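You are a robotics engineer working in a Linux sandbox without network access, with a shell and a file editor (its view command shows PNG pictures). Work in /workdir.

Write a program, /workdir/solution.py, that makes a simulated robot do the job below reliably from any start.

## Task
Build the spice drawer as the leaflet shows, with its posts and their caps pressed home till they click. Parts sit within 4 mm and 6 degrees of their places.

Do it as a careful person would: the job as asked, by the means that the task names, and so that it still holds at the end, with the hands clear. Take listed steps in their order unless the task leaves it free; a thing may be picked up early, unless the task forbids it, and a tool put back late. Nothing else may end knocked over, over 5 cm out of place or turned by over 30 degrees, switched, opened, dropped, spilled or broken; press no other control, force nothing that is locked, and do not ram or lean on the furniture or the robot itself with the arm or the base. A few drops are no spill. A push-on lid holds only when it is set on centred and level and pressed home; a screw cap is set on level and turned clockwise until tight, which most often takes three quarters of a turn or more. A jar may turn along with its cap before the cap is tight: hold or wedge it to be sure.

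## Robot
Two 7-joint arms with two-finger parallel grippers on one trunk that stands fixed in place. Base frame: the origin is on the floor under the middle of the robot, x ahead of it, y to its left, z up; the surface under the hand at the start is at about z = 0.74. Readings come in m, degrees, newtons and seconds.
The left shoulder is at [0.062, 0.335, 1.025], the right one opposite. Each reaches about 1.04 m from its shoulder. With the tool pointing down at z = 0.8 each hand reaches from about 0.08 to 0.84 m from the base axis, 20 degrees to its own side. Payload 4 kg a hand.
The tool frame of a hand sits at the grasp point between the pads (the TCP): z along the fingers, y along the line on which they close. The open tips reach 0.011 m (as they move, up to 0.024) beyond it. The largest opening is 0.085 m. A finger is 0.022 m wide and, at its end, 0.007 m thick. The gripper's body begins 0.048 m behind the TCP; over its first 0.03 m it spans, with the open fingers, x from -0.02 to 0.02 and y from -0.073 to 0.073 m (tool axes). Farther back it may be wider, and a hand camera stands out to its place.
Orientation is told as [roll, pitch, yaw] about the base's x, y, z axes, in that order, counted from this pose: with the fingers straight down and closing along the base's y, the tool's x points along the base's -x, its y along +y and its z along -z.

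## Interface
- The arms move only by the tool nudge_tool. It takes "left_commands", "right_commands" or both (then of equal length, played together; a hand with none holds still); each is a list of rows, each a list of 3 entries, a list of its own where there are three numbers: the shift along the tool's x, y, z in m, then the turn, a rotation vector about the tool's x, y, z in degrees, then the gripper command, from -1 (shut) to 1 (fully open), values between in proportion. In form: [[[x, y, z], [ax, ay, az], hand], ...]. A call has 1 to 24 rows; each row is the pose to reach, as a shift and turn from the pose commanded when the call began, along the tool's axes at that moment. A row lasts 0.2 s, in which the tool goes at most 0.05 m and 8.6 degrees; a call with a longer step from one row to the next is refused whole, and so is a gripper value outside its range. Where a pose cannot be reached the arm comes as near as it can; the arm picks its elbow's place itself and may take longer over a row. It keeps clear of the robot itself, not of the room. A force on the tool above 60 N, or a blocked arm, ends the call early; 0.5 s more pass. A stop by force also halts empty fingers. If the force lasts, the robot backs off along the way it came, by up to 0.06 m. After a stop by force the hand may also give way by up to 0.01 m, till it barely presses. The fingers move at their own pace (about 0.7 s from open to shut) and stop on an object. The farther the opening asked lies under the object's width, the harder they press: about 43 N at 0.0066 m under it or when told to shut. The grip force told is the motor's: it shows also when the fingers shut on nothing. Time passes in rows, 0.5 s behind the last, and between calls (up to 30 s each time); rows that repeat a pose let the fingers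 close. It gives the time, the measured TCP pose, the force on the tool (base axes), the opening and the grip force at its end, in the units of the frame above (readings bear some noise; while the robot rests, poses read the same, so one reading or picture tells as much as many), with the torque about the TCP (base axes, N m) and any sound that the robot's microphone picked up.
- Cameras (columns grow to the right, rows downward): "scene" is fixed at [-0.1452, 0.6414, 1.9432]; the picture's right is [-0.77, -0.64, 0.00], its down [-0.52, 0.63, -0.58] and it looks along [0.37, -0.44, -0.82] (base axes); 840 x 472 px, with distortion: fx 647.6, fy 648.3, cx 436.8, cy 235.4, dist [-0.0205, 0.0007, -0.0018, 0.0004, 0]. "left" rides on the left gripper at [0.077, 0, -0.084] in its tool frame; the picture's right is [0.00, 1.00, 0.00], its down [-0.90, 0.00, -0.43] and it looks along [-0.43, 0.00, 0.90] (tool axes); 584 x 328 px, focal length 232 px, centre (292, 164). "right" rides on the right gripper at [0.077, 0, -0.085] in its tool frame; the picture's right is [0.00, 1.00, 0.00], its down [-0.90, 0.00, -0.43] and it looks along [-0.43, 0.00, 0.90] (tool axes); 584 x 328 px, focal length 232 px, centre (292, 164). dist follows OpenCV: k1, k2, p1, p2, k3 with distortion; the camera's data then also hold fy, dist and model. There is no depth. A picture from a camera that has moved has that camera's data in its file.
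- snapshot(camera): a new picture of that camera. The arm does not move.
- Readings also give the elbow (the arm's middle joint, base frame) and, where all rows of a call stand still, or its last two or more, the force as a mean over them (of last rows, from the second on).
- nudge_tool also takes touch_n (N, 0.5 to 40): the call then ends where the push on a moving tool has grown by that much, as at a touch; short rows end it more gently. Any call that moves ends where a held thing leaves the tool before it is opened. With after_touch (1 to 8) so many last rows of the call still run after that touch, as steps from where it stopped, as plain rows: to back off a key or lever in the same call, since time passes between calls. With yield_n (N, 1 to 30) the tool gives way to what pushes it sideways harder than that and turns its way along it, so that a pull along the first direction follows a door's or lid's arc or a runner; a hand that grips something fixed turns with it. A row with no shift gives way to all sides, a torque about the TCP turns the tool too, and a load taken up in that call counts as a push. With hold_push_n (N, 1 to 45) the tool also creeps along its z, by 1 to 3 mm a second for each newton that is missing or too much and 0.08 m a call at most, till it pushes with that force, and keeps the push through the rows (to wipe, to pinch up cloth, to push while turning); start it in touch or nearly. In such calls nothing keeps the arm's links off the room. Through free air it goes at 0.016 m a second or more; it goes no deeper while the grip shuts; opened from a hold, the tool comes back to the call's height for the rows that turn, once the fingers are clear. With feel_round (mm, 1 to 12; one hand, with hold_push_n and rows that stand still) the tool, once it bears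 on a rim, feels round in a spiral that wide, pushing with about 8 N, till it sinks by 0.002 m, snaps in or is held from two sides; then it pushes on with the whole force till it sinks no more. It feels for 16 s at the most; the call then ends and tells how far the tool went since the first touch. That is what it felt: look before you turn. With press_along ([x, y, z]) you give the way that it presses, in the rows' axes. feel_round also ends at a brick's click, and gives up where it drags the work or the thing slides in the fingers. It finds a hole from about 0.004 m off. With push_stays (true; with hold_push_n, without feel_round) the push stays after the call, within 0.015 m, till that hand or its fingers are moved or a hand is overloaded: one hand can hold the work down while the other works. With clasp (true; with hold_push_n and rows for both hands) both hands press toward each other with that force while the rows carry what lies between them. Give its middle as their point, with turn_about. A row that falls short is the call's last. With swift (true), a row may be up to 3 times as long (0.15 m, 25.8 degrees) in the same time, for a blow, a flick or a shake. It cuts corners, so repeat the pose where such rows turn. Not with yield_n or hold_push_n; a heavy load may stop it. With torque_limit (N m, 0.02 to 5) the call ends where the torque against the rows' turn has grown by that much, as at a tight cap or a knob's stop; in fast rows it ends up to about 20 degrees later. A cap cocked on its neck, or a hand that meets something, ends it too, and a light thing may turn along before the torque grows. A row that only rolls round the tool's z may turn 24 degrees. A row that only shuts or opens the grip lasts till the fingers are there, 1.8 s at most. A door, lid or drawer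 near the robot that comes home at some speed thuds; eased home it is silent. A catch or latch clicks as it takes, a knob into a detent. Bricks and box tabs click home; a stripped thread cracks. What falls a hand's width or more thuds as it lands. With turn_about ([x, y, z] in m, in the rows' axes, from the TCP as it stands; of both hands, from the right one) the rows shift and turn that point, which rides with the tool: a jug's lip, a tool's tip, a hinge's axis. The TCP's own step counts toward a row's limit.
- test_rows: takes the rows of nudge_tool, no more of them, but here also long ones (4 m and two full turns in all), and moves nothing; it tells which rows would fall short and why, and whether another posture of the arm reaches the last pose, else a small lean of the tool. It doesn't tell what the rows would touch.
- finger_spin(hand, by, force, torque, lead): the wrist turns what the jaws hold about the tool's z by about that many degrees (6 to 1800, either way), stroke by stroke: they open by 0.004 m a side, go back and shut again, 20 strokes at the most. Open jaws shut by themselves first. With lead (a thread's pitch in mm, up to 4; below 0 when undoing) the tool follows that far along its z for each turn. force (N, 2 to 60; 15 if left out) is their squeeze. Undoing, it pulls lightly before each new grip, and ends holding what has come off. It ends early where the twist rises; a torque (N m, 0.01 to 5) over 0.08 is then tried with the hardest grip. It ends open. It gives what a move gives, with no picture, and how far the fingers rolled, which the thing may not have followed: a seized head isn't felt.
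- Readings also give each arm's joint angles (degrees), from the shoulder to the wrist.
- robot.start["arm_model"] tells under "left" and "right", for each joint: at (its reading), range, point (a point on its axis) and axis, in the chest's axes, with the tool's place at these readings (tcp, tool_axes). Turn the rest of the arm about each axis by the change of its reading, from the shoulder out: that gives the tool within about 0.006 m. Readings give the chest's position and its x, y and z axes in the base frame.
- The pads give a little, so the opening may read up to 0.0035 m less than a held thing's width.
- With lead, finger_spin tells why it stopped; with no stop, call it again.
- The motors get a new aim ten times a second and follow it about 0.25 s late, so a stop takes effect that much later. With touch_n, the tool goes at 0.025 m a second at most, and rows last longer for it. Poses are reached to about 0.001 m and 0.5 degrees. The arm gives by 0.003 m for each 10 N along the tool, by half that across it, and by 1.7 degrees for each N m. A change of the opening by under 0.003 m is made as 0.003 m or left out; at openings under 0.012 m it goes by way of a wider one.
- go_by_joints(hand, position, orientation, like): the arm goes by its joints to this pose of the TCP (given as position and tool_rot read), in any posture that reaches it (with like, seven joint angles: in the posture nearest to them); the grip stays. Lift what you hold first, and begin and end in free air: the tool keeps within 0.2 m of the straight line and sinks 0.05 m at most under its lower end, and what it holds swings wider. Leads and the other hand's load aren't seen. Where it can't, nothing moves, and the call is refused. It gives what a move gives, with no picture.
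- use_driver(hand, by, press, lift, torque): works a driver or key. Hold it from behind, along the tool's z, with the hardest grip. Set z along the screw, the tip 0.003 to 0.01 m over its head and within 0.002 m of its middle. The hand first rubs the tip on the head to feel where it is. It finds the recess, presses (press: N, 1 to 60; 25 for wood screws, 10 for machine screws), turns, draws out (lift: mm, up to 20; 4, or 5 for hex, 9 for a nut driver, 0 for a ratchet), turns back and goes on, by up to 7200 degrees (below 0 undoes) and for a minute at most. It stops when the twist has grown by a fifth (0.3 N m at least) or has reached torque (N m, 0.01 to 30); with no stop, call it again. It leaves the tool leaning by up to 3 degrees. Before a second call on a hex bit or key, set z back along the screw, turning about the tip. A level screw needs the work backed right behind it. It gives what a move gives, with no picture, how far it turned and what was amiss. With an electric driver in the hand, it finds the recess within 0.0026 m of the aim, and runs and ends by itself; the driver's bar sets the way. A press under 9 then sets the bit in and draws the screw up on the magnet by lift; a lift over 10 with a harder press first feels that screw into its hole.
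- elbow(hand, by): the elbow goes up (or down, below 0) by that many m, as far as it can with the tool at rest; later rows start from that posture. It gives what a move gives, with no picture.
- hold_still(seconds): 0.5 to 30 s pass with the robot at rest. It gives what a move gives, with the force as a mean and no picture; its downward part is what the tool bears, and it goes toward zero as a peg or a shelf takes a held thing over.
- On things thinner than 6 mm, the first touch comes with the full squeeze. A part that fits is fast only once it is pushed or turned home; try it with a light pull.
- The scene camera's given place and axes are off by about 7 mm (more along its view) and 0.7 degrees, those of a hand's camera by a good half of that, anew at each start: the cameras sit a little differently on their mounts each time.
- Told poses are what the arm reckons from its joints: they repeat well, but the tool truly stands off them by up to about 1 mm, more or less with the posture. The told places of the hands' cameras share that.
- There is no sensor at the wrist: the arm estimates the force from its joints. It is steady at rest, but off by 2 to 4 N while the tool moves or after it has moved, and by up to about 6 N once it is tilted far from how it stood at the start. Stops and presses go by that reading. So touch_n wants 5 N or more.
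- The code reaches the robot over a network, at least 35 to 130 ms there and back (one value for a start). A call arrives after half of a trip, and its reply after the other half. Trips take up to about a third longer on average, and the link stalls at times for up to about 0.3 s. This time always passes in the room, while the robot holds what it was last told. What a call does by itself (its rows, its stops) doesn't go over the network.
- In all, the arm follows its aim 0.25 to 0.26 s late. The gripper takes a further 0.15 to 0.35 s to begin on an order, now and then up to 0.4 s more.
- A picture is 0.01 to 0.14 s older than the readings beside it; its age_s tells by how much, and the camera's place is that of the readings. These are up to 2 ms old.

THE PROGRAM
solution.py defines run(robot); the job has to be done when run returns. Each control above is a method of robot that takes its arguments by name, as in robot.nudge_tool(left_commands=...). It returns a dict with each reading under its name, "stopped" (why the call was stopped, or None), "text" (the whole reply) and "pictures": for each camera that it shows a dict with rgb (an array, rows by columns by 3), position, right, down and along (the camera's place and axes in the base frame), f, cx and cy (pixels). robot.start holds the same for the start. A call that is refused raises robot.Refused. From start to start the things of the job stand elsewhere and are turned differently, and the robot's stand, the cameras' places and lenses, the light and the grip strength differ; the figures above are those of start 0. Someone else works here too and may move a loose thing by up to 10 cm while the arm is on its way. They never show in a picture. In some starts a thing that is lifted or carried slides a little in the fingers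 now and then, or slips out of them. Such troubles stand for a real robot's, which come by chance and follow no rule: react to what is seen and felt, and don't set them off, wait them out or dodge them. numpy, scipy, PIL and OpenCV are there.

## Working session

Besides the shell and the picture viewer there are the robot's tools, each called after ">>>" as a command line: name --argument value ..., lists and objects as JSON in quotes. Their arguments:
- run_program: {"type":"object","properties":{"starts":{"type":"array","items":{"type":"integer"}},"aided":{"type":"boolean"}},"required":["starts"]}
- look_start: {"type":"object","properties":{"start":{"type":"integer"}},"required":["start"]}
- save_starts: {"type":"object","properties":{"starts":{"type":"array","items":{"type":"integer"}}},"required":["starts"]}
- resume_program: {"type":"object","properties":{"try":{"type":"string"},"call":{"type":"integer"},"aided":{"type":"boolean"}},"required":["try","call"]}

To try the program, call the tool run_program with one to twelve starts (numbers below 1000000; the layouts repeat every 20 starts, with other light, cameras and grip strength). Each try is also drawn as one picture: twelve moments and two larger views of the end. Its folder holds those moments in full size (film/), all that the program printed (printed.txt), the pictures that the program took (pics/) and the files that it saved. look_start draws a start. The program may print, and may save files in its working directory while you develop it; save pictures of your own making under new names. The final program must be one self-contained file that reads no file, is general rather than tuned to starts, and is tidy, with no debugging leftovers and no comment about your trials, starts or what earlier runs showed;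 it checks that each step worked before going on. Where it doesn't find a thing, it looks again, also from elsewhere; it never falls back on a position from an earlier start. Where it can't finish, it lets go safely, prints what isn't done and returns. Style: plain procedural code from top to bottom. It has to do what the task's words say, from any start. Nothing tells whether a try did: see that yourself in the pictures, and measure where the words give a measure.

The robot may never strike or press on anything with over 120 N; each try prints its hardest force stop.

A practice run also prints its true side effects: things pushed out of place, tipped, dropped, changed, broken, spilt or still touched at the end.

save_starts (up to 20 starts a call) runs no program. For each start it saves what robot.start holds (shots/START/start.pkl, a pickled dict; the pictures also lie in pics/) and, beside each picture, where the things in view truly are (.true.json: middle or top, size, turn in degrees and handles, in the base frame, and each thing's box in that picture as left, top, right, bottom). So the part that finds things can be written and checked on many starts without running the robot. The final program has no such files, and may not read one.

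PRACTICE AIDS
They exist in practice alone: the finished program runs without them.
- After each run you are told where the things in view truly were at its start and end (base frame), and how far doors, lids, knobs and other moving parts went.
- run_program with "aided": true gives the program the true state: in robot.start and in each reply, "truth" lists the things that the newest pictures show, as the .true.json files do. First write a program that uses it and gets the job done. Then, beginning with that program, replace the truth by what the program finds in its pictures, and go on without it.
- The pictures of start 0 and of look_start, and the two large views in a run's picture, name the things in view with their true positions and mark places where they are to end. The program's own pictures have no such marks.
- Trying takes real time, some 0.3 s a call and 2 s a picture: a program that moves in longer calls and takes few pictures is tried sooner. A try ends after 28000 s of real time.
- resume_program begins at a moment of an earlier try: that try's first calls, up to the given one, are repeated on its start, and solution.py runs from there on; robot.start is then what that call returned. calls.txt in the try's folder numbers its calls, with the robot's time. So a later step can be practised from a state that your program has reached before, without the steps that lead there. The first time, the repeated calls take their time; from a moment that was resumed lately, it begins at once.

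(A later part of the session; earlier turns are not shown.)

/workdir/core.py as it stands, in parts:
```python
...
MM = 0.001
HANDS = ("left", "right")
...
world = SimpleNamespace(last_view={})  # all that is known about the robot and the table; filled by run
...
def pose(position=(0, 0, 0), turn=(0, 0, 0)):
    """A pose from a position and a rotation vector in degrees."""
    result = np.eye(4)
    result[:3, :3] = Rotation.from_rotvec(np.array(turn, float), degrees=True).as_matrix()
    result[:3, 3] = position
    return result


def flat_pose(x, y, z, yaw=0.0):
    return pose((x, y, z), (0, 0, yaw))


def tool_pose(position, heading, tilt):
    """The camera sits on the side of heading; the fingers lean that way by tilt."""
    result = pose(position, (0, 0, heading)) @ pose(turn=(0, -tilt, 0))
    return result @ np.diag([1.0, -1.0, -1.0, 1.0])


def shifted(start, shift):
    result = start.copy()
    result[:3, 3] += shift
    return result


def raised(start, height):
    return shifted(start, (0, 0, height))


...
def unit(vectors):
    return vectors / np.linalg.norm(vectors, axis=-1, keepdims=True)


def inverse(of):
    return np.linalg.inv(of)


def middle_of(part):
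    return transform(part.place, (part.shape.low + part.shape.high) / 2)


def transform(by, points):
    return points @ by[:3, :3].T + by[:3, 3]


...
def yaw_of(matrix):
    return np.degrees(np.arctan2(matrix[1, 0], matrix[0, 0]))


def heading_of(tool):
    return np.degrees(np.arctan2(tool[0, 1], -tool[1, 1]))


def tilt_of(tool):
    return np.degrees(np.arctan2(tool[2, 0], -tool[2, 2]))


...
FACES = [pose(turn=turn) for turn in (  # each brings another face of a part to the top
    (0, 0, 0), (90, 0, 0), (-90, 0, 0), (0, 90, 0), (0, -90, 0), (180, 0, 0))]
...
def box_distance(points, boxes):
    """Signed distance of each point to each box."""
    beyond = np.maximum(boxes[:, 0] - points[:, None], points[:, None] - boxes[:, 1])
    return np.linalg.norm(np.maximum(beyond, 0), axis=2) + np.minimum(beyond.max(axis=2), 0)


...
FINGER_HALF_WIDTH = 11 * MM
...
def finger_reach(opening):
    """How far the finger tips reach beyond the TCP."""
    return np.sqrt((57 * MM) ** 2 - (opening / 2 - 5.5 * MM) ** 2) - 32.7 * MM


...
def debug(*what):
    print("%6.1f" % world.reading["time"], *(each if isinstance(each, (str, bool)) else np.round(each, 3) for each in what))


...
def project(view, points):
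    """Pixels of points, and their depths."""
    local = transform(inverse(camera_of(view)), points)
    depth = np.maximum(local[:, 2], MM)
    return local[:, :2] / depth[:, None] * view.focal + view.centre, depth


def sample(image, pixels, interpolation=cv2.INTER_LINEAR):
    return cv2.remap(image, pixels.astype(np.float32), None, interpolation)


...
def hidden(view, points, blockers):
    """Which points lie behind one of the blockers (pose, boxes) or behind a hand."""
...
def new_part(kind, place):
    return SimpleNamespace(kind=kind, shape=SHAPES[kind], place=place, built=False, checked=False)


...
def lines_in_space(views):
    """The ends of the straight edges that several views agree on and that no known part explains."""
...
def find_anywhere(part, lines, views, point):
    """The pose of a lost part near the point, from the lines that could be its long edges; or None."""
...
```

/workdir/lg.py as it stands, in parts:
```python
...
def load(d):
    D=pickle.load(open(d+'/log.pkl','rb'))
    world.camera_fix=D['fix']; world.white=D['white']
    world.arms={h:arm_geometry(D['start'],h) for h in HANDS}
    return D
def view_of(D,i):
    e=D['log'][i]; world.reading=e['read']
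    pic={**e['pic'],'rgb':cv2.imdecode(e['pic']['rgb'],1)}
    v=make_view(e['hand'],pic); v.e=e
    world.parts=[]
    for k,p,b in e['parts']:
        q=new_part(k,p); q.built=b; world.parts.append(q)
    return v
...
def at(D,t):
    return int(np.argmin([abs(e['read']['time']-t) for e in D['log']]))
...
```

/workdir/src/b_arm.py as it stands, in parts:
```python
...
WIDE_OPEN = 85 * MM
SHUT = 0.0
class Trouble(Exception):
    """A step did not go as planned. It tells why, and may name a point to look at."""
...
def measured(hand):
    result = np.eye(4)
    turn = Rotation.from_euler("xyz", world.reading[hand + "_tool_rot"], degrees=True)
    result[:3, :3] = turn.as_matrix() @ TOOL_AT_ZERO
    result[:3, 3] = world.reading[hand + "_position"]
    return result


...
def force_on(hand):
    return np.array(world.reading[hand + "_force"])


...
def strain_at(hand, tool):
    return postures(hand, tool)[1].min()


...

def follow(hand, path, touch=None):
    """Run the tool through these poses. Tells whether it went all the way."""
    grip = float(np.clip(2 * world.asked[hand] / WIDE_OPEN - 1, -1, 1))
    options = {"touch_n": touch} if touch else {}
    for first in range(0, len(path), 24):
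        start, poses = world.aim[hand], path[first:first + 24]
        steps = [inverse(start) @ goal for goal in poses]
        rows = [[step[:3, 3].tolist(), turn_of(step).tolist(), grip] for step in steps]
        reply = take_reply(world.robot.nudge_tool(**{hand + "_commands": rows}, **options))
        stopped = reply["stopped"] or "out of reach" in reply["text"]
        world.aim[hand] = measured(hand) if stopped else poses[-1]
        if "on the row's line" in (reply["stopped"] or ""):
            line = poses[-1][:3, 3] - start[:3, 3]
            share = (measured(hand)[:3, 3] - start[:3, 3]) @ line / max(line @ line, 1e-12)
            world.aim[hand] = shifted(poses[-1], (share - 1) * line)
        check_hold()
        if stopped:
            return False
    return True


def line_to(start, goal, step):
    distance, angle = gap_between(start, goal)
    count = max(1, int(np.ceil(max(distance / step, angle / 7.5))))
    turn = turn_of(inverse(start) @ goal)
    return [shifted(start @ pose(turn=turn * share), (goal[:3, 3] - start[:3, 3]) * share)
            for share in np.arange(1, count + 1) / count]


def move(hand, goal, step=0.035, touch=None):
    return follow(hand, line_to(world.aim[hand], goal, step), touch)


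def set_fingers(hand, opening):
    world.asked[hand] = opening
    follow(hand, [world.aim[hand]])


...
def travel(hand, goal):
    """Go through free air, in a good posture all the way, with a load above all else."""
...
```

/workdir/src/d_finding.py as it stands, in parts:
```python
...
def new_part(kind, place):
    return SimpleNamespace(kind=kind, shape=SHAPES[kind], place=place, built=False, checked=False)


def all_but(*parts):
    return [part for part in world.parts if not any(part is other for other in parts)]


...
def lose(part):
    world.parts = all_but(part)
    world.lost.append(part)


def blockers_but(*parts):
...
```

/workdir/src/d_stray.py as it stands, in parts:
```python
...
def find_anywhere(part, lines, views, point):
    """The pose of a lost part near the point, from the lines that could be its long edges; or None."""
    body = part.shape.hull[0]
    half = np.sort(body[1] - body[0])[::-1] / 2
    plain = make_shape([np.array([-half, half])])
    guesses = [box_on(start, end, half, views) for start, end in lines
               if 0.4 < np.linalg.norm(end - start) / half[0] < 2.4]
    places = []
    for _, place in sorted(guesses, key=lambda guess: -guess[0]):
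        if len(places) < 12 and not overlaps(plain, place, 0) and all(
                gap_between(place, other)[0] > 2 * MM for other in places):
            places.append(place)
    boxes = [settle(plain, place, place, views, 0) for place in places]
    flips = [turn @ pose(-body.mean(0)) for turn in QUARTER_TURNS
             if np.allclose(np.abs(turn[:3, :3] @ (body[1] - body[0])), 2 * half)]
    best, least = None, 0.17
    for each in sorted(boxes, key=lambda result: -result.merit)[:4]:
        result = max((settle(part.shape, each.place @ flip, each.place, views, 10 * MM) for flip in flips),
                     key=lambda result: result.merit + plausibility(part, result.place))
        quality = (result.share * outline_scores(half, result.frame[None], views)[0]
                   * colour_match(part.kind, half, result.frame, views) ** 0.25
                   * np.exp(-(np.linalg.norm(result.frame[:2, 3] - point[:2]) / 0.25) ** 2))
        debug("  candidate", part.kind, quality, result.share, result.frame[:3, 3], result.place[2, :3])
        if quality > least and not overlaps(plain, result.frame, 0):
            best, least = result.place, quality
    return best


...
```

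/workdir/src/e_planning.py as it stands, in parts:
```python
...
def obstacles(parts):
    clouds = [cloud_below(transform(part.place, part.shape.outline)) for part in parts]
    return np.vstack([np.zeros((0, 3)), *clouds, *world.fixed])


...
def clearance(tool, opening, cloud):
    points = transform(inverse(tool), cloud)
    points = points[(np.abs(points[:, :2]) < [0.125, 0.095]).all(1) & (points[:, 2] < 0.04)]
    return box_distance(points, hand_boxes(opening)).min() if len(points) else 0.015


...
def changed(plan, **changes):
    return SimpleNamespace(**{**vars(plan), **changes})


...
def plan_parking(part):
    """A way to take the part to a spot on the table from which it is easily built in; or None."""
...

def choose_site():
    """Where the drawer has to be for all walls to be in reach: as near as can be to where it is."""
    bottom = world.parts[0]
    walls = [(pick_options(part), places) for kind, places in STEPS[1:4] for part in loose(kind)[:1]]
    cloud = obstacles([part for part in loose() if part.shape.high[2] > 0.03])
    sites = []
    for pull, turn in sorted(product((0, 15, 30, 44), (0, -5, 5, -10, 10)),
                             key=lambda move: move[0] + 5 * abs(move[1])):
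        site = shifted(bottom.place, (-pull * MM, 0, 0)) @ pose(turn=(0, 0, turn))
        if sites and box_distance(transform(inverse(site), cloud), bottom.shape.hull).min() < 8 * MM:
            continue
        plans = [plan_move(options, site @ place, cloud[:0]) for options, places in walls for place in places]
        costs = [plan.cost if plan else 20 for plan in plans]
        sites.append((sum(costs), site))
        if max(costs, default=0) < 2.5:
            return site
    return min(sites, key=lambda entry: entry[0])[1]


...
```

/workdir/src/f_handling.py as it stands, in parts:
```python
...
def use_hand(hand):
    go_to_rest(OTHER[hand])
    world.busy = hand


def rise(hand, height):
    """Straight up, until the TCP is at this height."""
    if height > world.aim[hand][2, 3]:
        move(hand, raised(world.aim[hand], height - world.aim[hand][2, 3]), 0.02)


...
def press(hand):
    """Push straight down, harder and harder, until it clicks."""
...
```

```bash
cd /workdir && cat src/f_handling.py src/g_main.py dbg.py
```

```text
# ---------------------------------------------------------------- handling

GUIDES = {  # how far above its seat a part meets each thing that guides it, in mm
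    "post": [12], "front": [92], "back": [92], "side": [92], "short divider": [66, 59],
    "long divider": [66, 58, 29], "long rail": [26], "short rail": [26], "cap": [92 - CAP_SEAT]}
NUDGES = [  # along and across the part in mm, and about the vertical in mm at its ends
    (0, 0, 0), (0, 0, 0), (0, 1, 0), (0, -1, 0), (1, 0, 0), (-1, 0, 0), (0, 0, 1), (0, 0, -1),
    (1.5, 1.5, 0), (-1.5, -1.5, 0), (1.5, -1.5, 0), (-1.5, 1.5, 0), (0, 2.2, 0), (0, -2.2, 0)]


def use_hand(hand):
    go_to_rest(OTHER[hand])
    world.busy = hand


def rise(hand, height):
    """Straight up, until the TCP is at this height."""
    if height > world.aim[hand][2, 3]:
        move(hand, raised(world.aim[hand], height - world.aim[hand][2, 3]), 0.02)


def beside(hand, tool):
    """A pose from which the camera sees the side of what is under the tool."""
    choices = [shifted(tool, side * 0.08 * tool[:3, 1] + [0, 0, 0.02]) for side in (-1, 1)]
    return min(choices, key=lambda choice: min(strain_at(hand, choice), 20) + 5 * choice[0, 3])


def is_there(part, views):
    """Whether the views show a loose part about where it is thought to be; corrects its pose."""
    result = refit(part, views, np.array([8, 5, 0, 4]) * MM)
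    newest = refit(new_part(part.kind, result.place), views[-1:], np.zeros(4), part)
    least = 0.4 - 0.03 * world.troubles
    debug("  confirm", part.kind, result.share, result.count, (result.place[:3, 3] - part.place[:3, 3]) * 1e3)
    if result.share < least or newest.count > 20 and newest.share < least - 0.1:
        debug("NOTE gone", result.share, newest.share)
        return False
    part.place = result.place
    return True


def confirm(part, views):
    if not is_there(part, views):
        lose(part)
        raise Trouble(f"the {part.kind} is not where it was", middle_of(part))


def fit_drawer(views, near, spread, guess=np.eye(4)):
    """The motion that makes the drawer, after a first guess at it, match the views."""
    result = fit([(part.shape, guess @ part.place) for part in built()], guess @ near, views, blockers_but(*built()),
                 [5 * MM, 5 * MM, 0, 0, 0, 1.5], spread, 1)
    debug("  drawer", views[0].hand, result.share, result.count, (result.motion @ guess @ near - near)[:3, 3] * 1e3, turn_of(result.motion @ guess))
    if result.share < 0.32:
        raise Trouble("the drawer is not where it was", world.parts[0].place[:3, 3])
    return result.motion @ guess


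def move_drawer(motion):
    for part in built():
        part.place = motion @ part.place


def refit_drawer(views, near, guess=np.eye(4)):
    """Correct the drawer's pose to what the views show."""
    move_drawer(fit_drawer(views, near, [3 * MM, 3 * MM, 1e-5, 1e-3, 1e-3, 1], guess))


def side_view(hand, near):
    """A view of the watching hand, with its camera's pose corrected to agree with the drawer."""
    view = take_view(hand)
    view.told = inverse(fit_drawer([view], near, [3 * MM, 3 * MM, MM, 0.1, 0.1, 1])) @ view.told
    return view


def pick(plan):
    """Look at the part while the hand comes down on it, grip it and lift it."""
    part, hand, grasp = plan.part, plan.hand, plan.grasp
    use_hand(hand)
    set_fingers(hand, plan.opening)
    above = aloft(plan.source, grasp)
    views = [look_from(hand, beside(hand, above))]
    confirm(part, views)
    travel(hand, above)
    views.append(take_view(hand))
    confirm(part, views)
    source, out = leaning(part.place @ grasp.tool, grasp.width, plan.lean), way_out(part.place @ grasp.tool)
    over = transform(part.place, part.shape.corners)[:, 2].max() + 35 * MM - source[2, 3]
    world.missed.append(source[:3, 3])
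    if not move(hand, shifted(source, over * out), 0.005, touch=9):
        raise Trouble(f"something is in the way of the {part.kind}")
    confirm(part, views + [take_view(hand)])
    source = leaning(part.place @ grasp.tool, grasp.width, plan.lean)
    move(hand, shifted(source, over * out))
    if not move(hand, shifted(source, 8 * MM * out), 0.004, touch=9):
        raise Trouble(f"something is in the way of the {part.kind}")
    if not move(hand, source, 0.003, touch=7):
        move(hand, shifted(world.aim[hand], (2.5 * MM + (measured(hand) - world.aim[hand])[:3, 3] @ out) * out))
    set_fingers(hand, SHUT)
    miss = inverse(source) @ measured(hand)
    debug("  gripped", opening_of(hand) * 1e3, miss[:3, 3] * 1e3, turn_of(miss), force_on(hand))
    if not grips(plan):
        raise Trouble(f"the fingers have missed the {part.kind}")
    world.missed.pop()
    plan.grasp = changed(grasp, tool=grasp.tool @ pose(miss[:3, 3] * [1, 0, 1], turn_of(miss) * [0, 1, 0]))
    world.held = plan
    rise(hand, above[2, 3])


def fit_hold(plan, views, along, up, pitch):
    """Correct the part's pose in the fingers, searching so far in the plane of the pads."""
    part, tool = plan.part, measured(plan.hand)
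    pads = tool @ pose((0, 0, 8 * MM), (0, -tilt_of(tool), 0))
    result = fit([(part.shape, part.place)], pads, views, blockers_but(part), [along, 0, up, 0, pitch, 0],
                 [2 * MM if along else 0.2 * MM, 0.5 * MM, 2 * MM, 0.3, 0.5, 0.2], 5)
    step = inverse(pads) @ result.motion @ pads
    debug("  hold", result.share, result.count, step[:3, 3] * 1e3, turn_of(step))
    part.place = result.motion @ part.place
    plan.grasp = changed(plan.grasp, tool=inverse(part.place) @ tool)
    return result.share


def look_at_hold(plan, near, guided=False):
    """See with both cameras where the drawer is and how the part sits in the fingers."""
    own = take_view(plan.hand)
    refit_drawer([own], near)
    side = side_view(OTHER[plan.hand], near)
    fit_hold(plan, [side], 0 if guided else 10 * MM, 10 * MM, 7)
    if fit_hold(plan, [own, side], 0 if guided else 3 * MM, 3 * MM, 1.5) < 0.35:
        raise Trouble(f"the {plan.part.kind} has shifted in the fingers")
    note("hold", plan.part)


def hand_over(giver):
    """Pass the part to the other hand in the air."""
    part, taker = giver.part, giver.taker
    go_to_rest(taker.hand)
    travel(giver.hand, giver.meeting @ giver.grasp.tool)
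    set_fingers(taker.hand, passing_opening(taker))
    try:
        travel(taker.hand, backed_off(part.place @ taker.grasp.tool))
        fit_hold(giver, [take_view(hand) for hand in HANDS], 10 * MM, 10 * MM, 7)
        move(taker.hand, backed_off(part.place @ taker.grasp.tool))
        if not move(taker.hand, part.place @ taker.grasp.tool, 0.005, touch=9):
            raise Trouble(f"the other hand cannot get at the {part.kind}")
        set_fingers(taker.hand, SHUT)
        debug("  taken", opening_of(taker.hand) * 1e3, force_on(taker.hand), force_on(giver.hand))
        if not grips(taker):
            raise Trouble(f"the other hand has missed the {part.kind}")
        world.held, world.busy = taker, taker.hand
    finally:
        empty = giver if holds(taker.hand) else taker
        set_fingers(empty.hand, passing_opening(empty))
        move(empty.hand, backed_off(world.aim[empty.hand]), 0.015)
        go_to_rest(empty.hand)


def start_watching(hand, part):
    for tool in watching_poses(hand, part):
        return travel(hand, tool)
    raise Trouble("the free hand finds no place to look from")


def sink(hand, height, touch):
    """Straight down until the TCP is at this height or meets something. Tells how far off it ends."""
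    for _ in range(2):
        move(hand, raised(world.aim[hand], height - measured(hand)[2, 3]), 0.003, touch)
        debug("  sunk", (measured(hand)[2, 3] - height) * 1e3, force_on(hand), world.reading[hand + "_moment"])
        if measured(hand)[2, 3] - height < 2.5 * MM:
            break
    return measured(hand)[2, 3] - height


def misfit(part, target):
    """How far the part's corners are from where they should be."""
    corners = part.shape.corners
    return np.linalg.norm(transform(part.place, corners) - transform(target, corners), axis=1).max()


def lower(plan, place, nudge):
    """Bring the part down its guides, looking behind each one. Tells whether it reached its seat."""
    part, hand, bottom = plan.part, plan.hand, world.parts[0]
    guides = np.array(GUIDES[part.kind]) * MM
    for _ in range(4):
        hover = raised(bottom.place @ place, guides[0] + 9 * MM)
        if not move(hand, hover @ plan.grasp.tool, 0.005, touch=9):
            raise Trouble(f"something is in the way of the {part.kind}")
        look_at_hold(plan, bottom.place @ place)
        if misfit(part, raised(bottom.place @ place, guides[0] + 9 * MM)) < 3 * MM:
            break
    along, across, turn = np.array(nudge) * MM
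    target = bottom.place @ place @ pose((along, across, 0), (0, 0, np.degrees(turn / max(part.shape.high[0], 0.05))))
    move(hand, raised(target, guides[0] + 3 * MM) @ plan.grasp.tool)
    debug("  line")
    for level in [*np.maximum(guides - 6.5 * MM, 3 * MM), 0]:
        touch = 8 if level > guides[0] - 10 * MM else 12
        left = sink(hand, (target @ plan.grasp.tool)[2, 3] + level - MM * (level == 0), touch)
        if part.kind in CLICKING:
            return left < 2.5 * MM
        look_at_hold(plan, target, guided=True)
        debug("  level", level * 1e3, left * 1e3, misfit(part, raised(target, level)) * 1e3)
        if misfit(part, raised(target, level)) > 3.5 * MM:
            return False
    return True


def press(hand):
    """Push straight down, harder and harder, until it clicks."""
    spot = measured(hand)[:3, 3]
    for _ in range(24):
        if world.clicked or force_on(hand)[2] > 50:
            break
        drift = (measured(hand)[:3, 3] - spot) * [1, 1, 0]
        move(hand, shifted(world.aim[hand], -0.7 * drift - [0, 0, 2.5 * MM]))
        debug("  press", (measured(hand)[:3, 3] - spot) * 1e3, force_on(hand), world.clicked)
    move(hand, measured(hand))
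    return world.clicked


def let_go(plan, opening):
    world.held = None
    set_fingers(plan.hand, opening)
    rise(plan.hand, aloft(world.aim[plan.hand], plan.grasp)[2, 3])


def count_as_built(part, place):
    """Take a part for being in this place of the drawer, but for the play that it has there."""
    seat = world.parts[0].place @ place
    play = np.array([0, 0, 0] if part.kind in CLICKING else [3.2, 0.6, 0]) * MM
    part.place = seat @ pose(np.clip((inverse(seat) @ part.place)[:3, 3], -play, play))
    part.built, part.slot = True, place


def sits_well(part, views, along):
    """Whether the views show a part in its place; it is sought so far along its length."""
    result = refit(part, views, np.array([along, MM, 4 * MM, MM]))
    miss = inverse(world.parts[0].place @ part.slot) @ result.place
    debug("  placed", part.kind, result.share, result.count, miss[:3, 3] * 1e3, turn_of(miss))
    if result.share < 0.3 or np.abs(miss[1:3, 3]).max() > 3.5 * MM:
        return False
    part.place = result.place
    count_as_built(part, part.slot)
    return True


def insert(plan, place):
    """Carry the part to its place in the drawer, and set it in."""
    part, hand, watcher = plan.part, plan.hand, OTHER[plan.hand]
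    bottom, place = world.parts[0], place @ plan.turn
    clear = (GUIDES[part.kind][0] + 9) * MM
    travel(hand, aloft(bottom.place @ place @ plan.grasp.tool, plan.grasp))
    start_watching(watcher, changed(part, place=raised(bottom.place @ place, clear)))
    look_at_hold(plan, bottom.place @ place)
    world.clicked = False
    for nudge in NUDGES:
        if lower(plan, place, nudge) and (part.kind not in CLICKING or press(hand)):
            break
        rise(hand, (bottom.place @ place @ plan.grasp.tool)[2, 3] + clear)
    else:
        raise Trouble(f"the {part.kind} does not go in")
    count_as_built(part, place)
    let_go(plan, plan.release)
    own = take_view(hand)
    refit_drawer([own], part.place)
    if not sits_well(part, [own, side_view(watcher, part.place)], 0):
        raise Trouble(f"the {part.kind} does not sit in its place", middle_of(part))
    note("placed", part)
    go_to_rest(watcher)


def park(part):
    """Set a part down on a free spot of the table."""
    plan = plan_parking(part)
    if not plan:
        raise Trouble(f"the {part.kind} cannot be put aside", middle_of(part))
    debug("park", part.kind, plan.hand, plan.cost, part.place[:2, 3], plan.place[:2, 3], yaw_of(plan.place))
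    if not world.held:
        pick(plan)
    hand, seat = plan.hand, plan.place @ plan.turn @ plan.grasp.tool
    use_hand(hand)
    travel(hand, aloft(seat, plan.grasp))
    arrived = move(hand, raised(seat, 8 * MM), 0.005, touch=9)
    if arrived:
        move(hand, raised(seat, -2 * MM), 0.002, touch=5)
    move(hand, raised(world.aim[hand], measured(hand)[2, 3] - world.aim[hand][2, 3]))
    let_go(plan, plan.release)
    part.checked = True
    if not arrived:
        raise Trouble(f"the {part.kind} has come down on something")
    part.place = plan.place @ plan.turn


def pull_drawer():
    """Draw the drawer to its site by one of its posts."""
    bottom, plans = world.parts[0], []
    motion = world.site @ inverse(bottom.place)
    for post in built(*CLICKING):
        options = [changed(option, cost=option.cost + 5 * post.place[0, 3]
                           + strain_at(option.hand, motion @ option.source)) for option in pick_options(post)]
        plans += with_room([option for option in options if option.cost < 12], "source", obstacles(all_but(post)))
    if plan := cheapest(plans):
        hand, post = plan.hand, plan.part
        use_hand(hand)
        set_fingers(hand, plan.opening)
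        refit_drawer([look_from(hand, aloft(plan.source, plan.grasp))], post.place)
        source = post.place @ plan.grasp.tool
        if not move(hand, source, 0.005, touch=9):
            raise Trouble("something is in the way of the post")
        set_fingers(hand, SHUT)
        start = measured(hand)
        for step in line_to(world.aim[hand], world.site @ inverse(bottom.place) @ source, 0.008):
            move(hand, step, 0.002)
            debug("  pull", (measured(hand) - start)[:3, 3] * 1e3, turn_of(measured(hand) @ inverse(start)), force_on(hand), world.reading[hand + "_moment"])
            if np.linalg.norm(force_on(hand)) > 30:
                break
        move(hand, measured(hand))
        moved = measured(hand) @ inverse(start) @ post.place
        move_drawer(flat_pose(*moved[:2, 3], post.place[2, 3], yaw_of(moved)) @ inverse(post.place))
        let_go(plan, plan.opening)
    world.site = bottom.place


# ---------------------------------------------------------------- the job


def start_up(robot):
    vars(world).update(robot=robot, reading=robot.start, parts=[], lost=[], fixed=[], missed=[], held=None,
                       busy="left", clicked=False, troubles=0, ceiling=SAFE_Z, site=None)
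    world.aim = {hand: measured(hand) for hand in HANDS}
    world.asked = {hand: WIDE_OPEN for hand in HANDS}
    world.arms = {hand: arm_geometry(robot.start, hand) for hand in HANDS}
    world.camera_fix = {hand: np.eye(4) for hand in HANDS}
    world.white = {hand: np.float32([175, 158, 140]) for hand in HANDS}


def take_stock():
    """Find the bottom, all parts, and what else is on the table."""
    views = []
    for hand in HANDS[::-1]:
        use_hand(hand)
        place, seen = survey(hand)
        views += seen
    if place[0, 1] < 0:
        place = place @ pose(turn=(0, 0, 180))
    world.parts = [changed(new_part("bottom", place), built=True)]
    region = place[:2, 3] + [[-0.32, -0.72], [0.4, 0.72]]
    for kind, count in COUNTS.items():
        find_upright(kind, views, region)
        world.lost += [new_part(kind, place) for _ in range(count - len(loose(kind)))]
    map_table(views, region)
    world.site = choose_site()
    debug("site", (world.site - world.parts[0].place)[:3, 3], yaw_of(world.site))


def open_places():
    """The kinds and places that are still to be filled, in the leaflet's order, the far ones first."""
    return [(kind, place) for kind, places in STEPS
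            for place in sorted(places, key=lambda place: -(world.site @ place)[0, 3])
            if not any(gap_between(part.slot, place)[0] < 0.02 for part in built(kind))]


def fitted_place(kind, place):
    """The dividers follow the ribs, wherever the front and the back have come to sit."""
    if "divider" not in kind:
        return place
    into = inverse(world.parts[0].place)
    front, back = ((into @ built(wall)[0].place)[0, 3] for wall in ("front", "back"))
    turn = -np.degrees((back - front) / (2 * HOLE_Y * MM)) * (kind == "short divider")
    return shifted(place, ((front + back) / 2, 0, 0)) @ pose(turn=(0, 0, turn))


def find_lost(views, point):
    """Bring the lost parts that the views show back among the known ones."""
    lines = lines_in_space(views) if world.lost else []
    for part in sorted(world.lost, key=lambda part: -part.shape.high[0]):
        if (place := find_anywhere(part, lines, views, point)) is None:
            continue
        world.lost = [other for other in world.lost if other is not part]
        part = new_part(part.kind, place)
        world.parts.append(part)
        debug("NOTE found", part.kind, middle_of(part), part.place[2, :3], yaw_of(part.place))
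        for (kind, seat), turn in product(open_places(), turns_alike(part.kind)):
            if kind == part.kind and kind not in CLICKING and misfit(part, world.parts[0].place @ seat @ turn) < 4 * MM:
                count_as_built(part, seat @ turn)


def look_again(point):
    """Look closely round a point, and bring what is known of the drawer and the parts up to date."""
    hand = OTHER[world.held.hand] if world.held else "left" if point[1] > 0 else "right"
    use_hand(hand)
    set_fingers(hand, WIDE_OPEN)
    views, bottom = look_round(hand, point), world.parts[0]
    if len(views) < 3:
        return
    if np.linalg.norm((bottom.place[:3, 3] - point)[:2]) < 0.25:
        try:
            refit_drawer(views, bottom.place)
        except Trouble:
            refit_drawer(views, bottom.place, drawer_guess(views))
    find_lost(views, point)
    doubted = [part for part in world.parts[1:] if np.linalg.norm((middle_of(part) - point)[:2]) < 0.16
               and not (part.built and part.kind in CLICKING or world.held and world.held.part is part)]
    gone = [part for part in doubted if not (sits_well(part, views, 4 * MM) if part.built else is_there(part, views))]
    for part in gone:
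        lose(part)
    if gone:
        find_lost(views, point)
    standing = all_but(world.held.part) if world.held else world.parts
    world.ceiling = max(SAFE_Z, *(transform(part.place, part.shape.corners)[:, 2].max() + 0.014 for part in standing))


def search():
    """Look for the lost parts all over the table, first near where they were last."""
    last = middle_of(world.lost[0])
    spots = [np.array([x, y, TABLE_Z]) for x in (0.36, 0.52, 0.68) for y in np.arange(-0.54, 0.55, 0.18)]
    for spot in sorted(spots, key=lambda spot: np.linalg.norm(spot - last)):
        if world.lost:
            look_again(spot)
    world.lost = []


def is_astray(part):
    """Whether a part is tipped over or rests on other things."""
    return part.place[2, 2] < 0.995 or part.place[2, 3] + part.shape.low[2] > RACK_Z + 4 * MM


def make_room(kind):
    """Park the other kinds of parts that are in the drawer's way, and draw it to its site."""
    for part in loose():
        if part.kind != kind and not part.checked:
            if is_in_the_way(part):
                park(part)
            part.checked = True
    distance, angle = gap_between(world.site, world.parts[0].place)
    if built("post") and (distance > 0.012 or angle > 4):
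        pull_drawer()
        look_again(world.site[:3, 3])


def build_in(kind):
    """Set one part of this kind into the drawer; one that has fallen goes first."""
    places = [fitted_place(kind, place) for other, place in open_places() if other == kind]
    groups = [[world.held.part]] if world.held else [list(filter(is_astray, loose(kind))), loose(kind)]
    for parts, place in product(groups, places):
        target = world.parts[0].place @ place
        if plan := cheapest(plan_delivery(part, target) for part in parts):
            break
    else:
        raise Trouble(f"no {kind} can be brought to its place", world.parts[0].place[:3, 3])
    debug("BUILD", kind, plan.hand, plan.cost, plan.part.place[:2, 3], "to", target[:2, 3], "heading", heading_of(plan.source),
          "tilt", tilt_of(plan.source), plan.grasp.tool[:3, 3] * 1e3, plan.opening, "HANDOVER" if plan.taker else "")
    if world.held:
        world.held = plan
    else:
        pick(plan)
    use_hand(plan.hand)
    if plan.taker:
        hand_over(plan)
    insert(world.held, place)


def stand_back():
    """Bring both hands up and away; only a part that is properly held stays in the fingers."""
    for hand in sorted(HANDS, key=lambda hand: hand == world.busy):
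        if not holds(hand) and world.asked[hand] == SHUT:
            set_fingers(hand, min(opening_of(hand) + 0.01, WIDE_OPEN))
        rise(hand, aloft(world.aim[hand], world.held.grasp)[2, 3] if holds(hand) else world.ceiling + 0.04)
        go_to_rest(hand)


def next_step():
    """Do the next thing that is due."""
    if world.site is None:
        take_stock()
    if world.held and (world.troubles > 2 or world.held.part.kind != open_places()[0][0]):
        park(world.held.part)
    if world.lost and not world.held:
        search()
    kind = open_places()[0][0]
    if not world.held:
        make_room(kind)
    checkpoint()
    build_in(kind)
    if kind in ("front", "back") or not open_places():
        look_again(world.parts[0].place[:3, 3])


def assemble():
    """Go step by step; after a trouble stand back, look again and go on. Tells why it gave up."""
    reason = point = None
    for _ in range(80):
        try:
            if reason:
                stand_back()
                if world.parts:
                    look_again(point)
            if world.parts and not open_places():
                return None
            next_step()
            reason, world.troubles = None, 0
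        except Trouble as trouble:
            reason, point = (*trouble.args, measured(world.busy)[:3, 3])[:2]
            debug("TROUBLE", reason, point)
            world.troubles += 1
            if world.troubles > 7:
                break
    return reason or "parts keep coming out of their places"


def job():
    reason = assemble()
    if world.held:
        park(world.held.part)
    stand_back()
    if reason:
        raise RuntimeError(reason)
import pickle, traceback, sys, base64, zlib
LOG=[];PICS=[];TRUTH=[]
def note(tag,part):
    LOG.append(dict(tag=tag,kind=part.kind,place=part.place.copy(),time=world.reading['time'],n=len(PICS),truth=TRUTH[-1] if TRUTH else None))
def take_view(h):
    r=world.robot.snapshot(camera=h); pic=r['pictures'][h]
    if r.get('truth'): TRUTH.append(r['truth'])
    PICS.append(dict(hand=h,tag='',pic={**pic,'rgb':cv2.imencode('.png',np.uint8(pic['rgb']))[1]},read={k:v for k,v in world.reading.items() if k!='pictures'},truth=r.get('truth'),
       parts=[(p.kind,p.place.copy(),p.built) for p in world.parts],held=world.held and (world.held.part.kind,world.held.hand,world.held.grasp.tool.copy())))
    return make_view(h,pic)
class Proxy:
    def __init__(s,robot,n=0): s.r=robot; s.start=robot.start; s.Refused=robot.Refused; s.n=n; s.f=open('replies.txt','w')
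    def __getattr__(s,name):
        def call(**k):
            try: r=getattr(s.r,name)(**k)
            except s.Refused as e:
                s.n+=1; print(s.n,name,'REFUSED',str(e)[:200],file=s.f); raise
            s.n+=1
            if name!='snapshot':
                h=k.get('hand') or ('left' if 'left_commands' in k else 'right')
                heard=[l for l in r['text'].split('\n') if 'heard' in l]
                print(s.n,r['time'],name[:5],h,r[h+'_position'],r[h+'_force'],r[h+'_moment'],r[h+'_gripper_width'],r[h+'_finger_force'],r['stopped'] or '',*heard,file=s.f)
                if r['stopped'] and 'touch_n' not in k or any('snap' not in l for l in heard) or 'left the tool' in (r['stopped'] or ''): print('   !!',s.n,r['time'],r['stopped'],heard)
            return r
        return call
def checkpoint():
    d={k:v for k,v in vars(world).items() if k not in('robot','reading')}
    d['last_view']={h:SimpleNamespace(**{**vars(v),'rgb':np.zeros(v.rgb.shape,np.uint8),'edges':None}) for h,v in world.last_view.items()}
    open('ck_%04d.pkl'%world.robot.n,'wb').write(zlib.compress(pickle.dumps(d))); print('CK',world.robot.n,world.reading['time'])
RESUME=None
def run(robot):
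    np.set_printoptions(suppress=True,precision=2,linewidth=200)
    out=sys.stdout; sys.stdout=open('debug.txt','w'); msg='DONE'
    try:
        if RESUME:
            vars(world).update(pickle.loads(zlib.decompress(base64.b64decode(RESUME[1]))))
            world.robot=Proxy(robot,RESUME[0]); world.reading=robot.start
            for p in world.parts: p.shape=SHAPES[p.kind]
            if 'left_position' not in world.reading or True: take_reply(world.robot.hold_still(seconds=0.5))
            resumed()
        else:
            start_up(Proxy(robot)); job()
    except Exception as e:
        traceback.print_exc(file=sys.stdout); msg='FAILED '+repr(e)
    sys.stdout.close(); sys.stdout=out; world.robot.f.close()
    print(msg,sum(p.built for p in world.parts))
    pickle.dump(dict(log=PICS,notes=LOG,fix=world.camera_fix,white=world.white,start={k:v for k,v in robot.start.items() if k!='pictures'}),open('log.pkl','wb'))
def resumed(): job()
```

```bash
cd /workdir && cp -r src src_v2 && grep -h "candidate post" runs/019_*/debug.txt | head; cat drop.py | head -60; cat lg.py show.py tr.py summ.py mkres.py; ls runs | tail -12
```

```text
 393.8   candidate post 0.197 0.713 [ 0.46 -0.4   0.8 ] [-0.  0.  1.]
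 393.8   candidate post 0.09 0.481 [ 0.46 -0.4   0.79] [-0.02  0.    1.  ]
 393.8   candidate post 0.116 0.576 [ 0.46 -0.4   0.8 ] [ 0.02 -0.06  1.  ]
 393.8   candidate post 0.019 0.301 [ 0.58 -0.32  0.75] [ 0.11 -0.99  0.03]
DROPS=[]
def ring(hand,spot):
    down=looking_at(np.zeros(3),0.3,-30*SIDE[hand],25)
    views=[look_from(hand,shifted(down,spot))]
    for b in np.radians(range(0,360,60)):
        views.append(look_from(hand,shifted(pose(turn=(20*np.cos(b),20*np.sin(b),0))@down,spot)))
    return views
def job():
    rng=np.random.default_rng(int(abs(world.reading['left_position'][0]*1e4+world.reading['right_position'][1]*1e6)))
    take_stock(); world.site=world.parts[0].place
    slots=[(k,p) for k,ps in STEPS for p in sorted(ps,key=lambda place: -(world.site @ place)[0, 3])]
    stage=rng.choice([0,2,4,4,6,8,11,12,14,16]); debug('STAGE',stage)
    try:
        for k,p in slots[:stage]: build_in(k,p)
    except Trouble as t:
        debug('TROUBLE',str(t))
        if world.held and opening_of(world.busy)>0.002: return
        recover()
    n=0
    for k,p in slots:
        if is_filled(k,p) or n>=8: continue
        target=world.parts[0].place@p
        plans=[(plan,part) for part in loose(k) if (plan:=plan_move(part,target,obstacles(all_but(part))))]
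        if not plans: continue
        plan,part=min(plans,key=lambda e:e[0].cost); hand=plan.hand
        try:
            pick(part,plan)
            goal=aloft(target@plan.turn@plan.grasp.tool,plan.grasp); start=world.aim[hand]
            f=rng.uniform(-0.2,1)
            if f<0: move(hand,raised(start,-0.085))
            else:
                steps=route(hand,start,goal); i=min(int(f*len(steps)),len(steps)-1)
                a=([start]+steps)[i]; line=line_to(a,steps[i],0.01)
                travel(hand,line[int((f*len(steps)-i)*(len(line)-1))])
        except Trouble as t:
            debug('TROUBLE',str(t)); f=9
        at=measured(hand)@inverse(plan.grasp.tool)
        set_fingers(hand,0.07); world.held=None; world.parts=all_but(part); n+=1
        rise(hand,0.97); set_fingers(hand,WIDE_OPEN)
        first=len(PICS); ring(hand,np.array([*at[:2,3],TABLE_Z]))
        LOG.append(dict(tag='drop',kind=k,at=at,f=f,first=first,last=len(PICS),fixed=list(world.fixed)))
        debug('DROP',k,f,at[:3,3]); checkpoint()
import pickle,glob,time,sys
from core import *
from off import draw,tile,tpose,layout_truth
np.set_printoptions(precision=2,suppress=True,linewidth=170)
def load(d):
    D=pickle.load(open(d+'/log.pkl','rb'))
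    world.camera_fix=D['fix']; world.white=D['white']
    world.arms={h:arm_geometry(D['start'],h) for h in HANDS}
    return D
def view_of(D,i):
    e=D['log'][i]; world.reading=e['read']
    pic={**e['pic'],'rgb':cv2.imdecode(e['pic']['rgb'],1)}
    v=make_view(e['hand'],pic); v.e=e
    world.parts=[]
    for k,p,b in e['parts']:
        q=new_part(k,p); q.built=b; world.parts.append(q)
    return v
def overlay(v,s=3,held=True):
    b=[(p.shape,p.place) for p in world.parts if p.built]
    h=v.e['held']; hb=[]
    if h and h[1]==v.hand: hb=[(SHAPES[h[0]],v.tool@inverse(h[2]))]
    im=draw(v,b,s,[(p,sh.boxes) for sh,p in hb])
    if hb: im=draw(v,hb,s,(),(0,0,255),im)
    return im
def at(D,t):
    return int(np.argmin([abs(e['read']['time']-t) for e in D['log']]))
def pair(D,t):
    ii=[i for i,e in enumerate(D['log']) if abs(e['read']['time']-t)<0.06]
    return pair_at(D,ii[0])
def pair_at(D,i):
    side=view_of(D,i+1); own=view_of(D,i)
    k,h,g=own.e['held']; place=own.tool@inverse(g)
    part=min(loose(k),key=lambda p:np.linalg.norm(p.place[:3,3]-place[:3,3])); part.place=place
    plan=SimpleNamespace(hand=h,grasp=SimpleNamespace(tool=g.copy()))
    near=flat_pose(*place[:3,3],yaw_of(place))
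    refit_drawer(own,near); side.told=inverse(fit_drawer(side,near,[3*MM,3*MM,MM,.1,.1,1]))@side.told
    return part,plan,own,side
# show.py RUN time [time..]: views near these times with known parts drawn
from lg import *
D=load(sys.argv[1]); ims=[]
for t in sys.argv[2:]:
    i=int(t[1:]) if t[0]=='#' else at(D,float(t)); v=view_of(D,i)
    im=draw(v,[(p.shape,p.place) for p in world.parts if not p.built],2,blockers_but())
    im=cv2.resize(im,None,fx=.75,fy=.75,interpolation=cv2.INTER_AREA); cv2.putText(im,'#%d %.1f %s'%(i,v.e['read']['time'],v.hand),(3,14),0,0.5,(0,255,255),1); ims.append(im)
ims+=[ims[0]*0]*(len(ims)%2)
cv2.imwrite('o.png',np.vstack([np.hstack(ims[i:i+2]) for i in range(0,len(ims),2)]))
# truth history of things: tr.py RUN name-substring
import pickle,sys,numpy as np
D=pickle.load(open(sys.argv[1]+'/log.pkl','rb')); seen=[]
for e in D['log']:
    for t in e['truth'] or []:
        if any(s in t['name'] for s in sys.argv[2:]):
            c=np.array(t['centre'])
            if c[2]>0.86: continue
            if not any(n==t['name'] and np.abs(c-p).max()<0.0015 and abs(y-t['yaw'])<1.5 for n,p,y in seen):
                seen.append((t['name'],c,t['yaw'])); print(e['read']['time'],e['hand'],t['name'],t['centre'],t['yaw'],t['tilt'])
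import sys,re
for d in sys.argv[1:]:
    print('==',d); cur=None
    def flush():
        if cur: print(cur['head'],'| tries',cur['line'],'looks',cur['hold']//2,'minshare %.2f'%cur['ms'],'maxfix %.1f/%.1f'%(cur['mx'],cur['mp']),cur['press'],cur['placed'],*cur['x'])
    for l in open(d+'/debug.txt'):
        w=l.split()
        if 'BUILD' in l:
            flush(); m=re.match(r'\s*([\d.]+) BUILD ([a-z ]+) (left|right) ([\d.]+)',l)
            cur=dict(head='%4.0f %-13s %s %s'%(float(m[1]),m[2],m[3][0],m[4]),line=0,hold=0,ms=1,mx=0,mp=0,press='',placed='',x=[])
        elif 'TROUBLE' in l or '!!' in l or 'park' in l or 'Error' in l or 'site' in l or 'NOTE' in l:
            (cur['x'].append('\n      '+l.strip()[:170]) if cur else print(l.strip()[:170]))
        elif not cur or len(w)<2: continue
        elif w[1]=='line': cur['line']+=1
        elif w[1]=='hold':
            cur['hold']+=1; n=[float(x) for x in re.findall(r'-?\d+\.?\d*',l)]
            cur['ms']=min(cur['ms'],n[1]); cur['mx']=max(cur['mx'],abs(n[3]),abs(n[5])); cur['mp']=max(cur['mp'],abs(n[7]))
        elif w[1]=='press':
            n=[float(x) for x in re.findall(r'-?\d+\.?\d*',l)]; cur['press']='F%.0f'%n[6]
        elif w[1]=='placed':
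            n=[float(x) for x in re.findall(r'-?\d+\.?\d*',l)]; cur['placed']='placed %.2f [%.1f %.1f %.1f]'%(n[1],*n[3:6])
    flush()
# usage: mkres.py checkpoint.pkl [extra.py]
import sys,base64,subprocess,re
subprocess.run(['python3','build.py','dbg.py'])
n=int(re.findall(r'\d+',sys.argv[1])[-1])
s=open('solution.py').read()+'\nRESUME=(%d,%r)\n'%(n,base64.b64encode(open(sys.argv[1],'rb').read()))
if len(sys.argv)>2: s+=open(sys.argv[2]).read()
open('solution.py','w').write(s)
018_start88
018_start89
018_start90
018_start91
019_start63
019_start64
019_start66
019_start67
019_start68
019_start69
019_start71
019_start72
```

```bash
cd /workdir && export OMP_NUM_THREADS=1 OPENBLAS_NUM_THREADS=1 && grep -l "candidate post" runs/019_*/debug.txt; cat > t36.py <<'E'
from lg import *
import core
d=sys.argv[1]; t=float(sys.argv[2]); kind=sys.argv[3]
D=load(d); i=at(D,t); views=[view_of(D,j) for j in range(i-6,i+1)]
cm=core.colour_match; os_=core.outline_scores
def cm2(kind,half,place,views):
    r=cm(kind,half,place,views); print('colour',r,'outline',os_(half,place[None],views))
    spots = np.array([spot for spot in product((-1, -0.6, 0, 0.6, 1), repeat=3) if (np.abs(spot) == 1).sum() == 1])
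    points, blockers = transform(place, spots * half), [(place, np.array([[-half, half]]))]
    L=np.vstack([np.log(sample(v.rgb,project(v,points)[0][None])[0]/world.white[v.hand]+0.02)[~hidden(v,points,blockers)] for v in views])
    print(np.percentile(L.mean(1),[10,50,90]),np.percentile(L[:,0]-L[:,2],[10,50,90]))
    return r
core.colour_match=cm2
p=np.array(eval(sys.argv[4]))
print(find_anywhere(new_part(kind,pose(p)),lines_in_space(views),views,p))
E
python3 t36.py $(dirname $(grep -l "candidate post" runs/019_*/debug.txt)) 393.8 post "[0.46,-0.4,0.8]"; grep -B3 -A6 "candidate post 0.197" runs/019_*/debug.txt | cut -c1-170 | head -8
```

```text
runs/019_start68/debug.txt
colour 0.11853887481219869 outline [0.47]
[-1.89 -0.86  0.05] [-0.05  0.36  0.64]
 393.8   candidate post 0.197 0.713 [ 0.46 -0.4   0.8 ] [-0. -0.  1.]
colour 0.08259557915329688 outline [0.35]
[-1.79 -0.95 -0.55] [0.06 0.37 0.53]
 393.8   candidate post 0.09 0.481 [ 0.46 -0.4   0.79] [-0.   -0.02  1.  ]
colour 0.1169154739684648 outline [0.34]
[-1.91 -0.91  0.02] [-0.05  0.35  0.6 ]
 393.8   candidate post 0.116 0.576 [ 0.46 -0.4   0.8 ] [0.06 0.02 1.  ]
colour 0.01547882635133794 outline [0.26]
[-2.86 -1.35 -0.93] [0.4  0.51 1.13]
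 393.8   candidate post 0.019 0.301 [ 0.58 -0.32  0.75] [0.99 0.11 0.03]
[[ 1.    0.01  0.    0.46]
 [-0.01  1.    0.   -0.4 ]
 [-0.   -0.    1.    0.76]
 [ 0.    0.    0.    1.  ]]
runs/019_start68/debug.txt- 360.4   gripped 23.9 [ 0.02 -0.05 -0.  ] [-0.08  0.1  -0.26] [-1.7  0.1  2.4]
runs/019_start68/debug.txt-   !! 189 361.8 stopped in row 5 (right hand): the held thing left the tool; the commanded pose is now the measured one []
runs/019_start68/debug.txt- 361.8 TROUBLE the post has slipped out [ 0.46 -0.4   0.87]
runs/019_start68/debug.txt: 393.8   candidate post 0.197 0.713 [ 0.46 -0.4   0.8 ] [-0.  0.  1.]
runs/019_start68/debug.txt- 393.8   candidate post 0.09 0.481 [ 0.46 -0.4   0.79] [-0.02  0.    1.  ]
runs/019_start68/debug.txt- 393.8   candidate post 0.116 0.576 [ 0.46 -0.4   0.8 ] [ 0.02 -0.06  1.  ]
runs/019_start68/debug.txt- 393.8   candidate post 0.019 0.301 [ 0.58 -0.32  0.75] [ 0.11 -0.99  0.03]
runs/019_start68/debug.txt- 393.8 NOTE found post [ 0.46 -0.4   0.8 ] [-0.  0.  1.] 89.526
```

```bash
cd /workdir && python3 - <<'E'
import re
def sub(f,a,b,n=1):
    s=open(f).read(); assert s.count(a)>=1,(f,a); open(f,'w').write(s.replace(a,b,n))

# colour of posts
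sub('src/d_stray.py','''    spots = np.array([spot for spot in product((-1, -0.6, 0, 0.6, 1), repeat=3) if (np.abs(spot) == 1).sum() == 1])
''','''    if kind == "post":  # its bare metal mirrors whatever is near
        return 0.5
    spots = np.array([spot for spot in product((-1, -0.6, 0, 0.6, 1), repeat=3) if (np.abs(spot) == 1).sum() == 1])
''')
sub('src/d_stray.py','best, least = None, 0.17','best, least = None, 0.17 - 0.01 * min(world.troubles, 4)')
sub('src/d_finding.py','built=False, checked=False)','built=False, checked=False, vague=False)')
sub('src/d_finding.py','''    world.lost.append(part)
''','''    world.lost.append(part)
    world.searched = False
''')

# drag planning
sub('src/e_planning.py','''def choose_site():''','''def ways_to_drag(part, cloud):
    """Straight shifts on which a part meets nothing new; first those that end in the open."""
    upright = max((part.place @ inverse(rest) for rest in FACES), key=lambda place: place[2, 2])
    frame = flat_pose(*middle_of(part), yaw_of(upright))
    corners = transform(inverse(frame) @ part.place, part.shape.corners)
    outline = np.array([[corners.min(0) + 2 * MM, corners.max(0) + [-2 * MM, -2 * MM, 1]]])
    points = transform(inverse(frame), cloud)
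    points = points[(points[:, 2] > outline[0, 0, 2]) & (box_distance(points, outline)[:, 0] < 0.25)]
    apart, ways = box_distance(points, outline)[:, 0] > 0, []
    for angle in np.radians(np.arange(0, 360, 15)):
        for length in np.arange(0.004, 0.2, 0.004):
            shift = length * np.array([np.cos(angle), np.sin(angle), 0])
            gaps, end = box_distance(points - shift, outline)[:, 0], transform(frame, shift)
            if (gaps[apart] < 0).any() or end[0] < min(0.34, frame[0, 3]):
                break
            cost = length / 8 - gaps.min(initial=0.045) + max(np.linalg.norm(end[:2]) - 0.7, 0) / 4
            cost += 0.02 * sum(np.linalg.norm(end - spot) < 0.03 for spot in world.missed)
            if length > 0.02:
                ways.append((cost, end - frame[:3, 3]))
    return [shift for _, shift in sorted(ways, key=lambda way: way[0])], upright


def plan_drag(part):
    """How the shut finger tips can draw a part into the open, pressing on its top; or None."""
    cloud = obstacles(all_but(part))
    shifts, upright = ways_to_drag(part, cloud)
    body = transform(inverse(upright) @ part.place, part.shape.hull[0])
    middle, half = body.mean(0), np.abs(body[1] - body[0]) / 2
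    shares = [(x, y, 1) for x, y in product((0, -0.5, 0.5), repeat=2) if min(half[:2] + (np.array([x, y]) == 0)) > 0.02]
    spots, presses = transform(upright, middle + half * shares), []
    for hand, spot, heading, tilt in product(HANDS, spots, range(0, 360, 30), (0, 15, 30)):
        tool = tool_pose(spot, heading, tilt) @ pose((0, 0, -finger_reach(SHUT)))
        tool = raised(tool, FINGER_HALF_WIDTH * np.sin(np.radians(tilt)))
        cost = max(strain_at(hand, tool), strain_at(hand, raised(tool, 0.14))) + tilt / 15
        if cost < 6 and clearance(tool, SHUT, cloud) > 3 * MM:
            presses.append(SimpleNamespace(hand=hand, source=tool, lever=spot - middle_of(part), cost=cost))
    for shift in shifts[:200]:
        plans = [changed(press, shift=shift, cost=press.cost + 50 * np.linalg.norm(np.cross(press.lever[:2], unit(shift)[:2]))
                         - 20 * press.lever @ unit(shift)) for press in presses]
        for plan in sorted(plans, key=lambda plan: plan.cost)[:40]:
            goal = shifted(plan.source, shift)
            if strain_at(plan.hand, goal) < 4 and all(
                    clearance(tool, SHUT, cloud) > 3 * MM for tool in line_to(plan.source, goal, 0.012)):
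                return plan
    return None


def choose_site():''')

sub('src/b_arm.py','''def follow(hand, path, touch=None):
    """Run the tool through these poses. Tells whether it went all the way."""
    grip = float(np.clip(2 * world.asked[hand] / WIDE_OPEN - 1, -1, 1))
    options = {"touch_n": touch} if touch else {}
''','''def follow(hand, path, touch=None, **options):
    """Run the tool through these poses. Tells whether it went all the way."""
    grip = float(np.clip(2 * world.asked[hand] / WIDE_OPEN - 1, -1, 1))
    options.update({"touch_n": touch} if touch else {})
''')

sub('src/f_handling.py','''def park(part):
    """Set a part down on a free spot of the table."""
    plan = plan_parking(part)
    if not plan:
        raise Trouble(f"the {part.kind} cannot be put aside", middle_of(part))
''','''def drag(part):
    """Draw a part that cannot be gripped into the open. It has to be found again afterwards."""
    if plan := plan_drag(part):
        hand = plan.hand
        debug("NOTE drag", part.kind, hand, plan.cost, middle_of(part), plan.shift, plan.lever, heading_of(plan.source), tilt_of(plan.source))
        use_hand(hand)
        set_fingers(hand, SHUT)
        above = raised(plan.source, max(world.ceiling + 0.04 - plan.source[2, 3], 0.04))
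        travel(hand, above)
        world.missed.append(middle_of(part) + plan.shift)
        if move(hand, raised(plan.source, 0.02), 0.005, touch=9):
            move(hand, raised(plan.source, -0.012), 0.002, touch=6)
            debug("  pressed", (measured(hand) - plan.source)[:3, 3] * 1e3, force_on(hand))
            for step in line_to(np.eye(4), pose(plan.shift), 0.04):
                follow(hand, line_to(world.aim[hand], shifted(world.aim[hand], unit(plan.shift) * 0.04), 0.005), hold_push_n=8)
            part.place = shifted(part.place, plan.shift)
        rise(hand, above[2, 3])
    lose(part)
    raise Trouble(f"the {part.kind} cannot be gripped where it lies", middle_of(part))


def park(part):
    """Set a part down on a free spot of the table."""
    plan = plan_parking(part)
    if not plan and world.held:
        raise Trouble(f"the {part.kind} cannot be put aside")
    if not plan:
        drag(part)
''')
E
grep -n "hold_push" -r runs/*/replies.txt | head -3; grep -rn "hold_push" *.py | grep -v "^solution\|^core" | head -5
```

```text
(no output)
```

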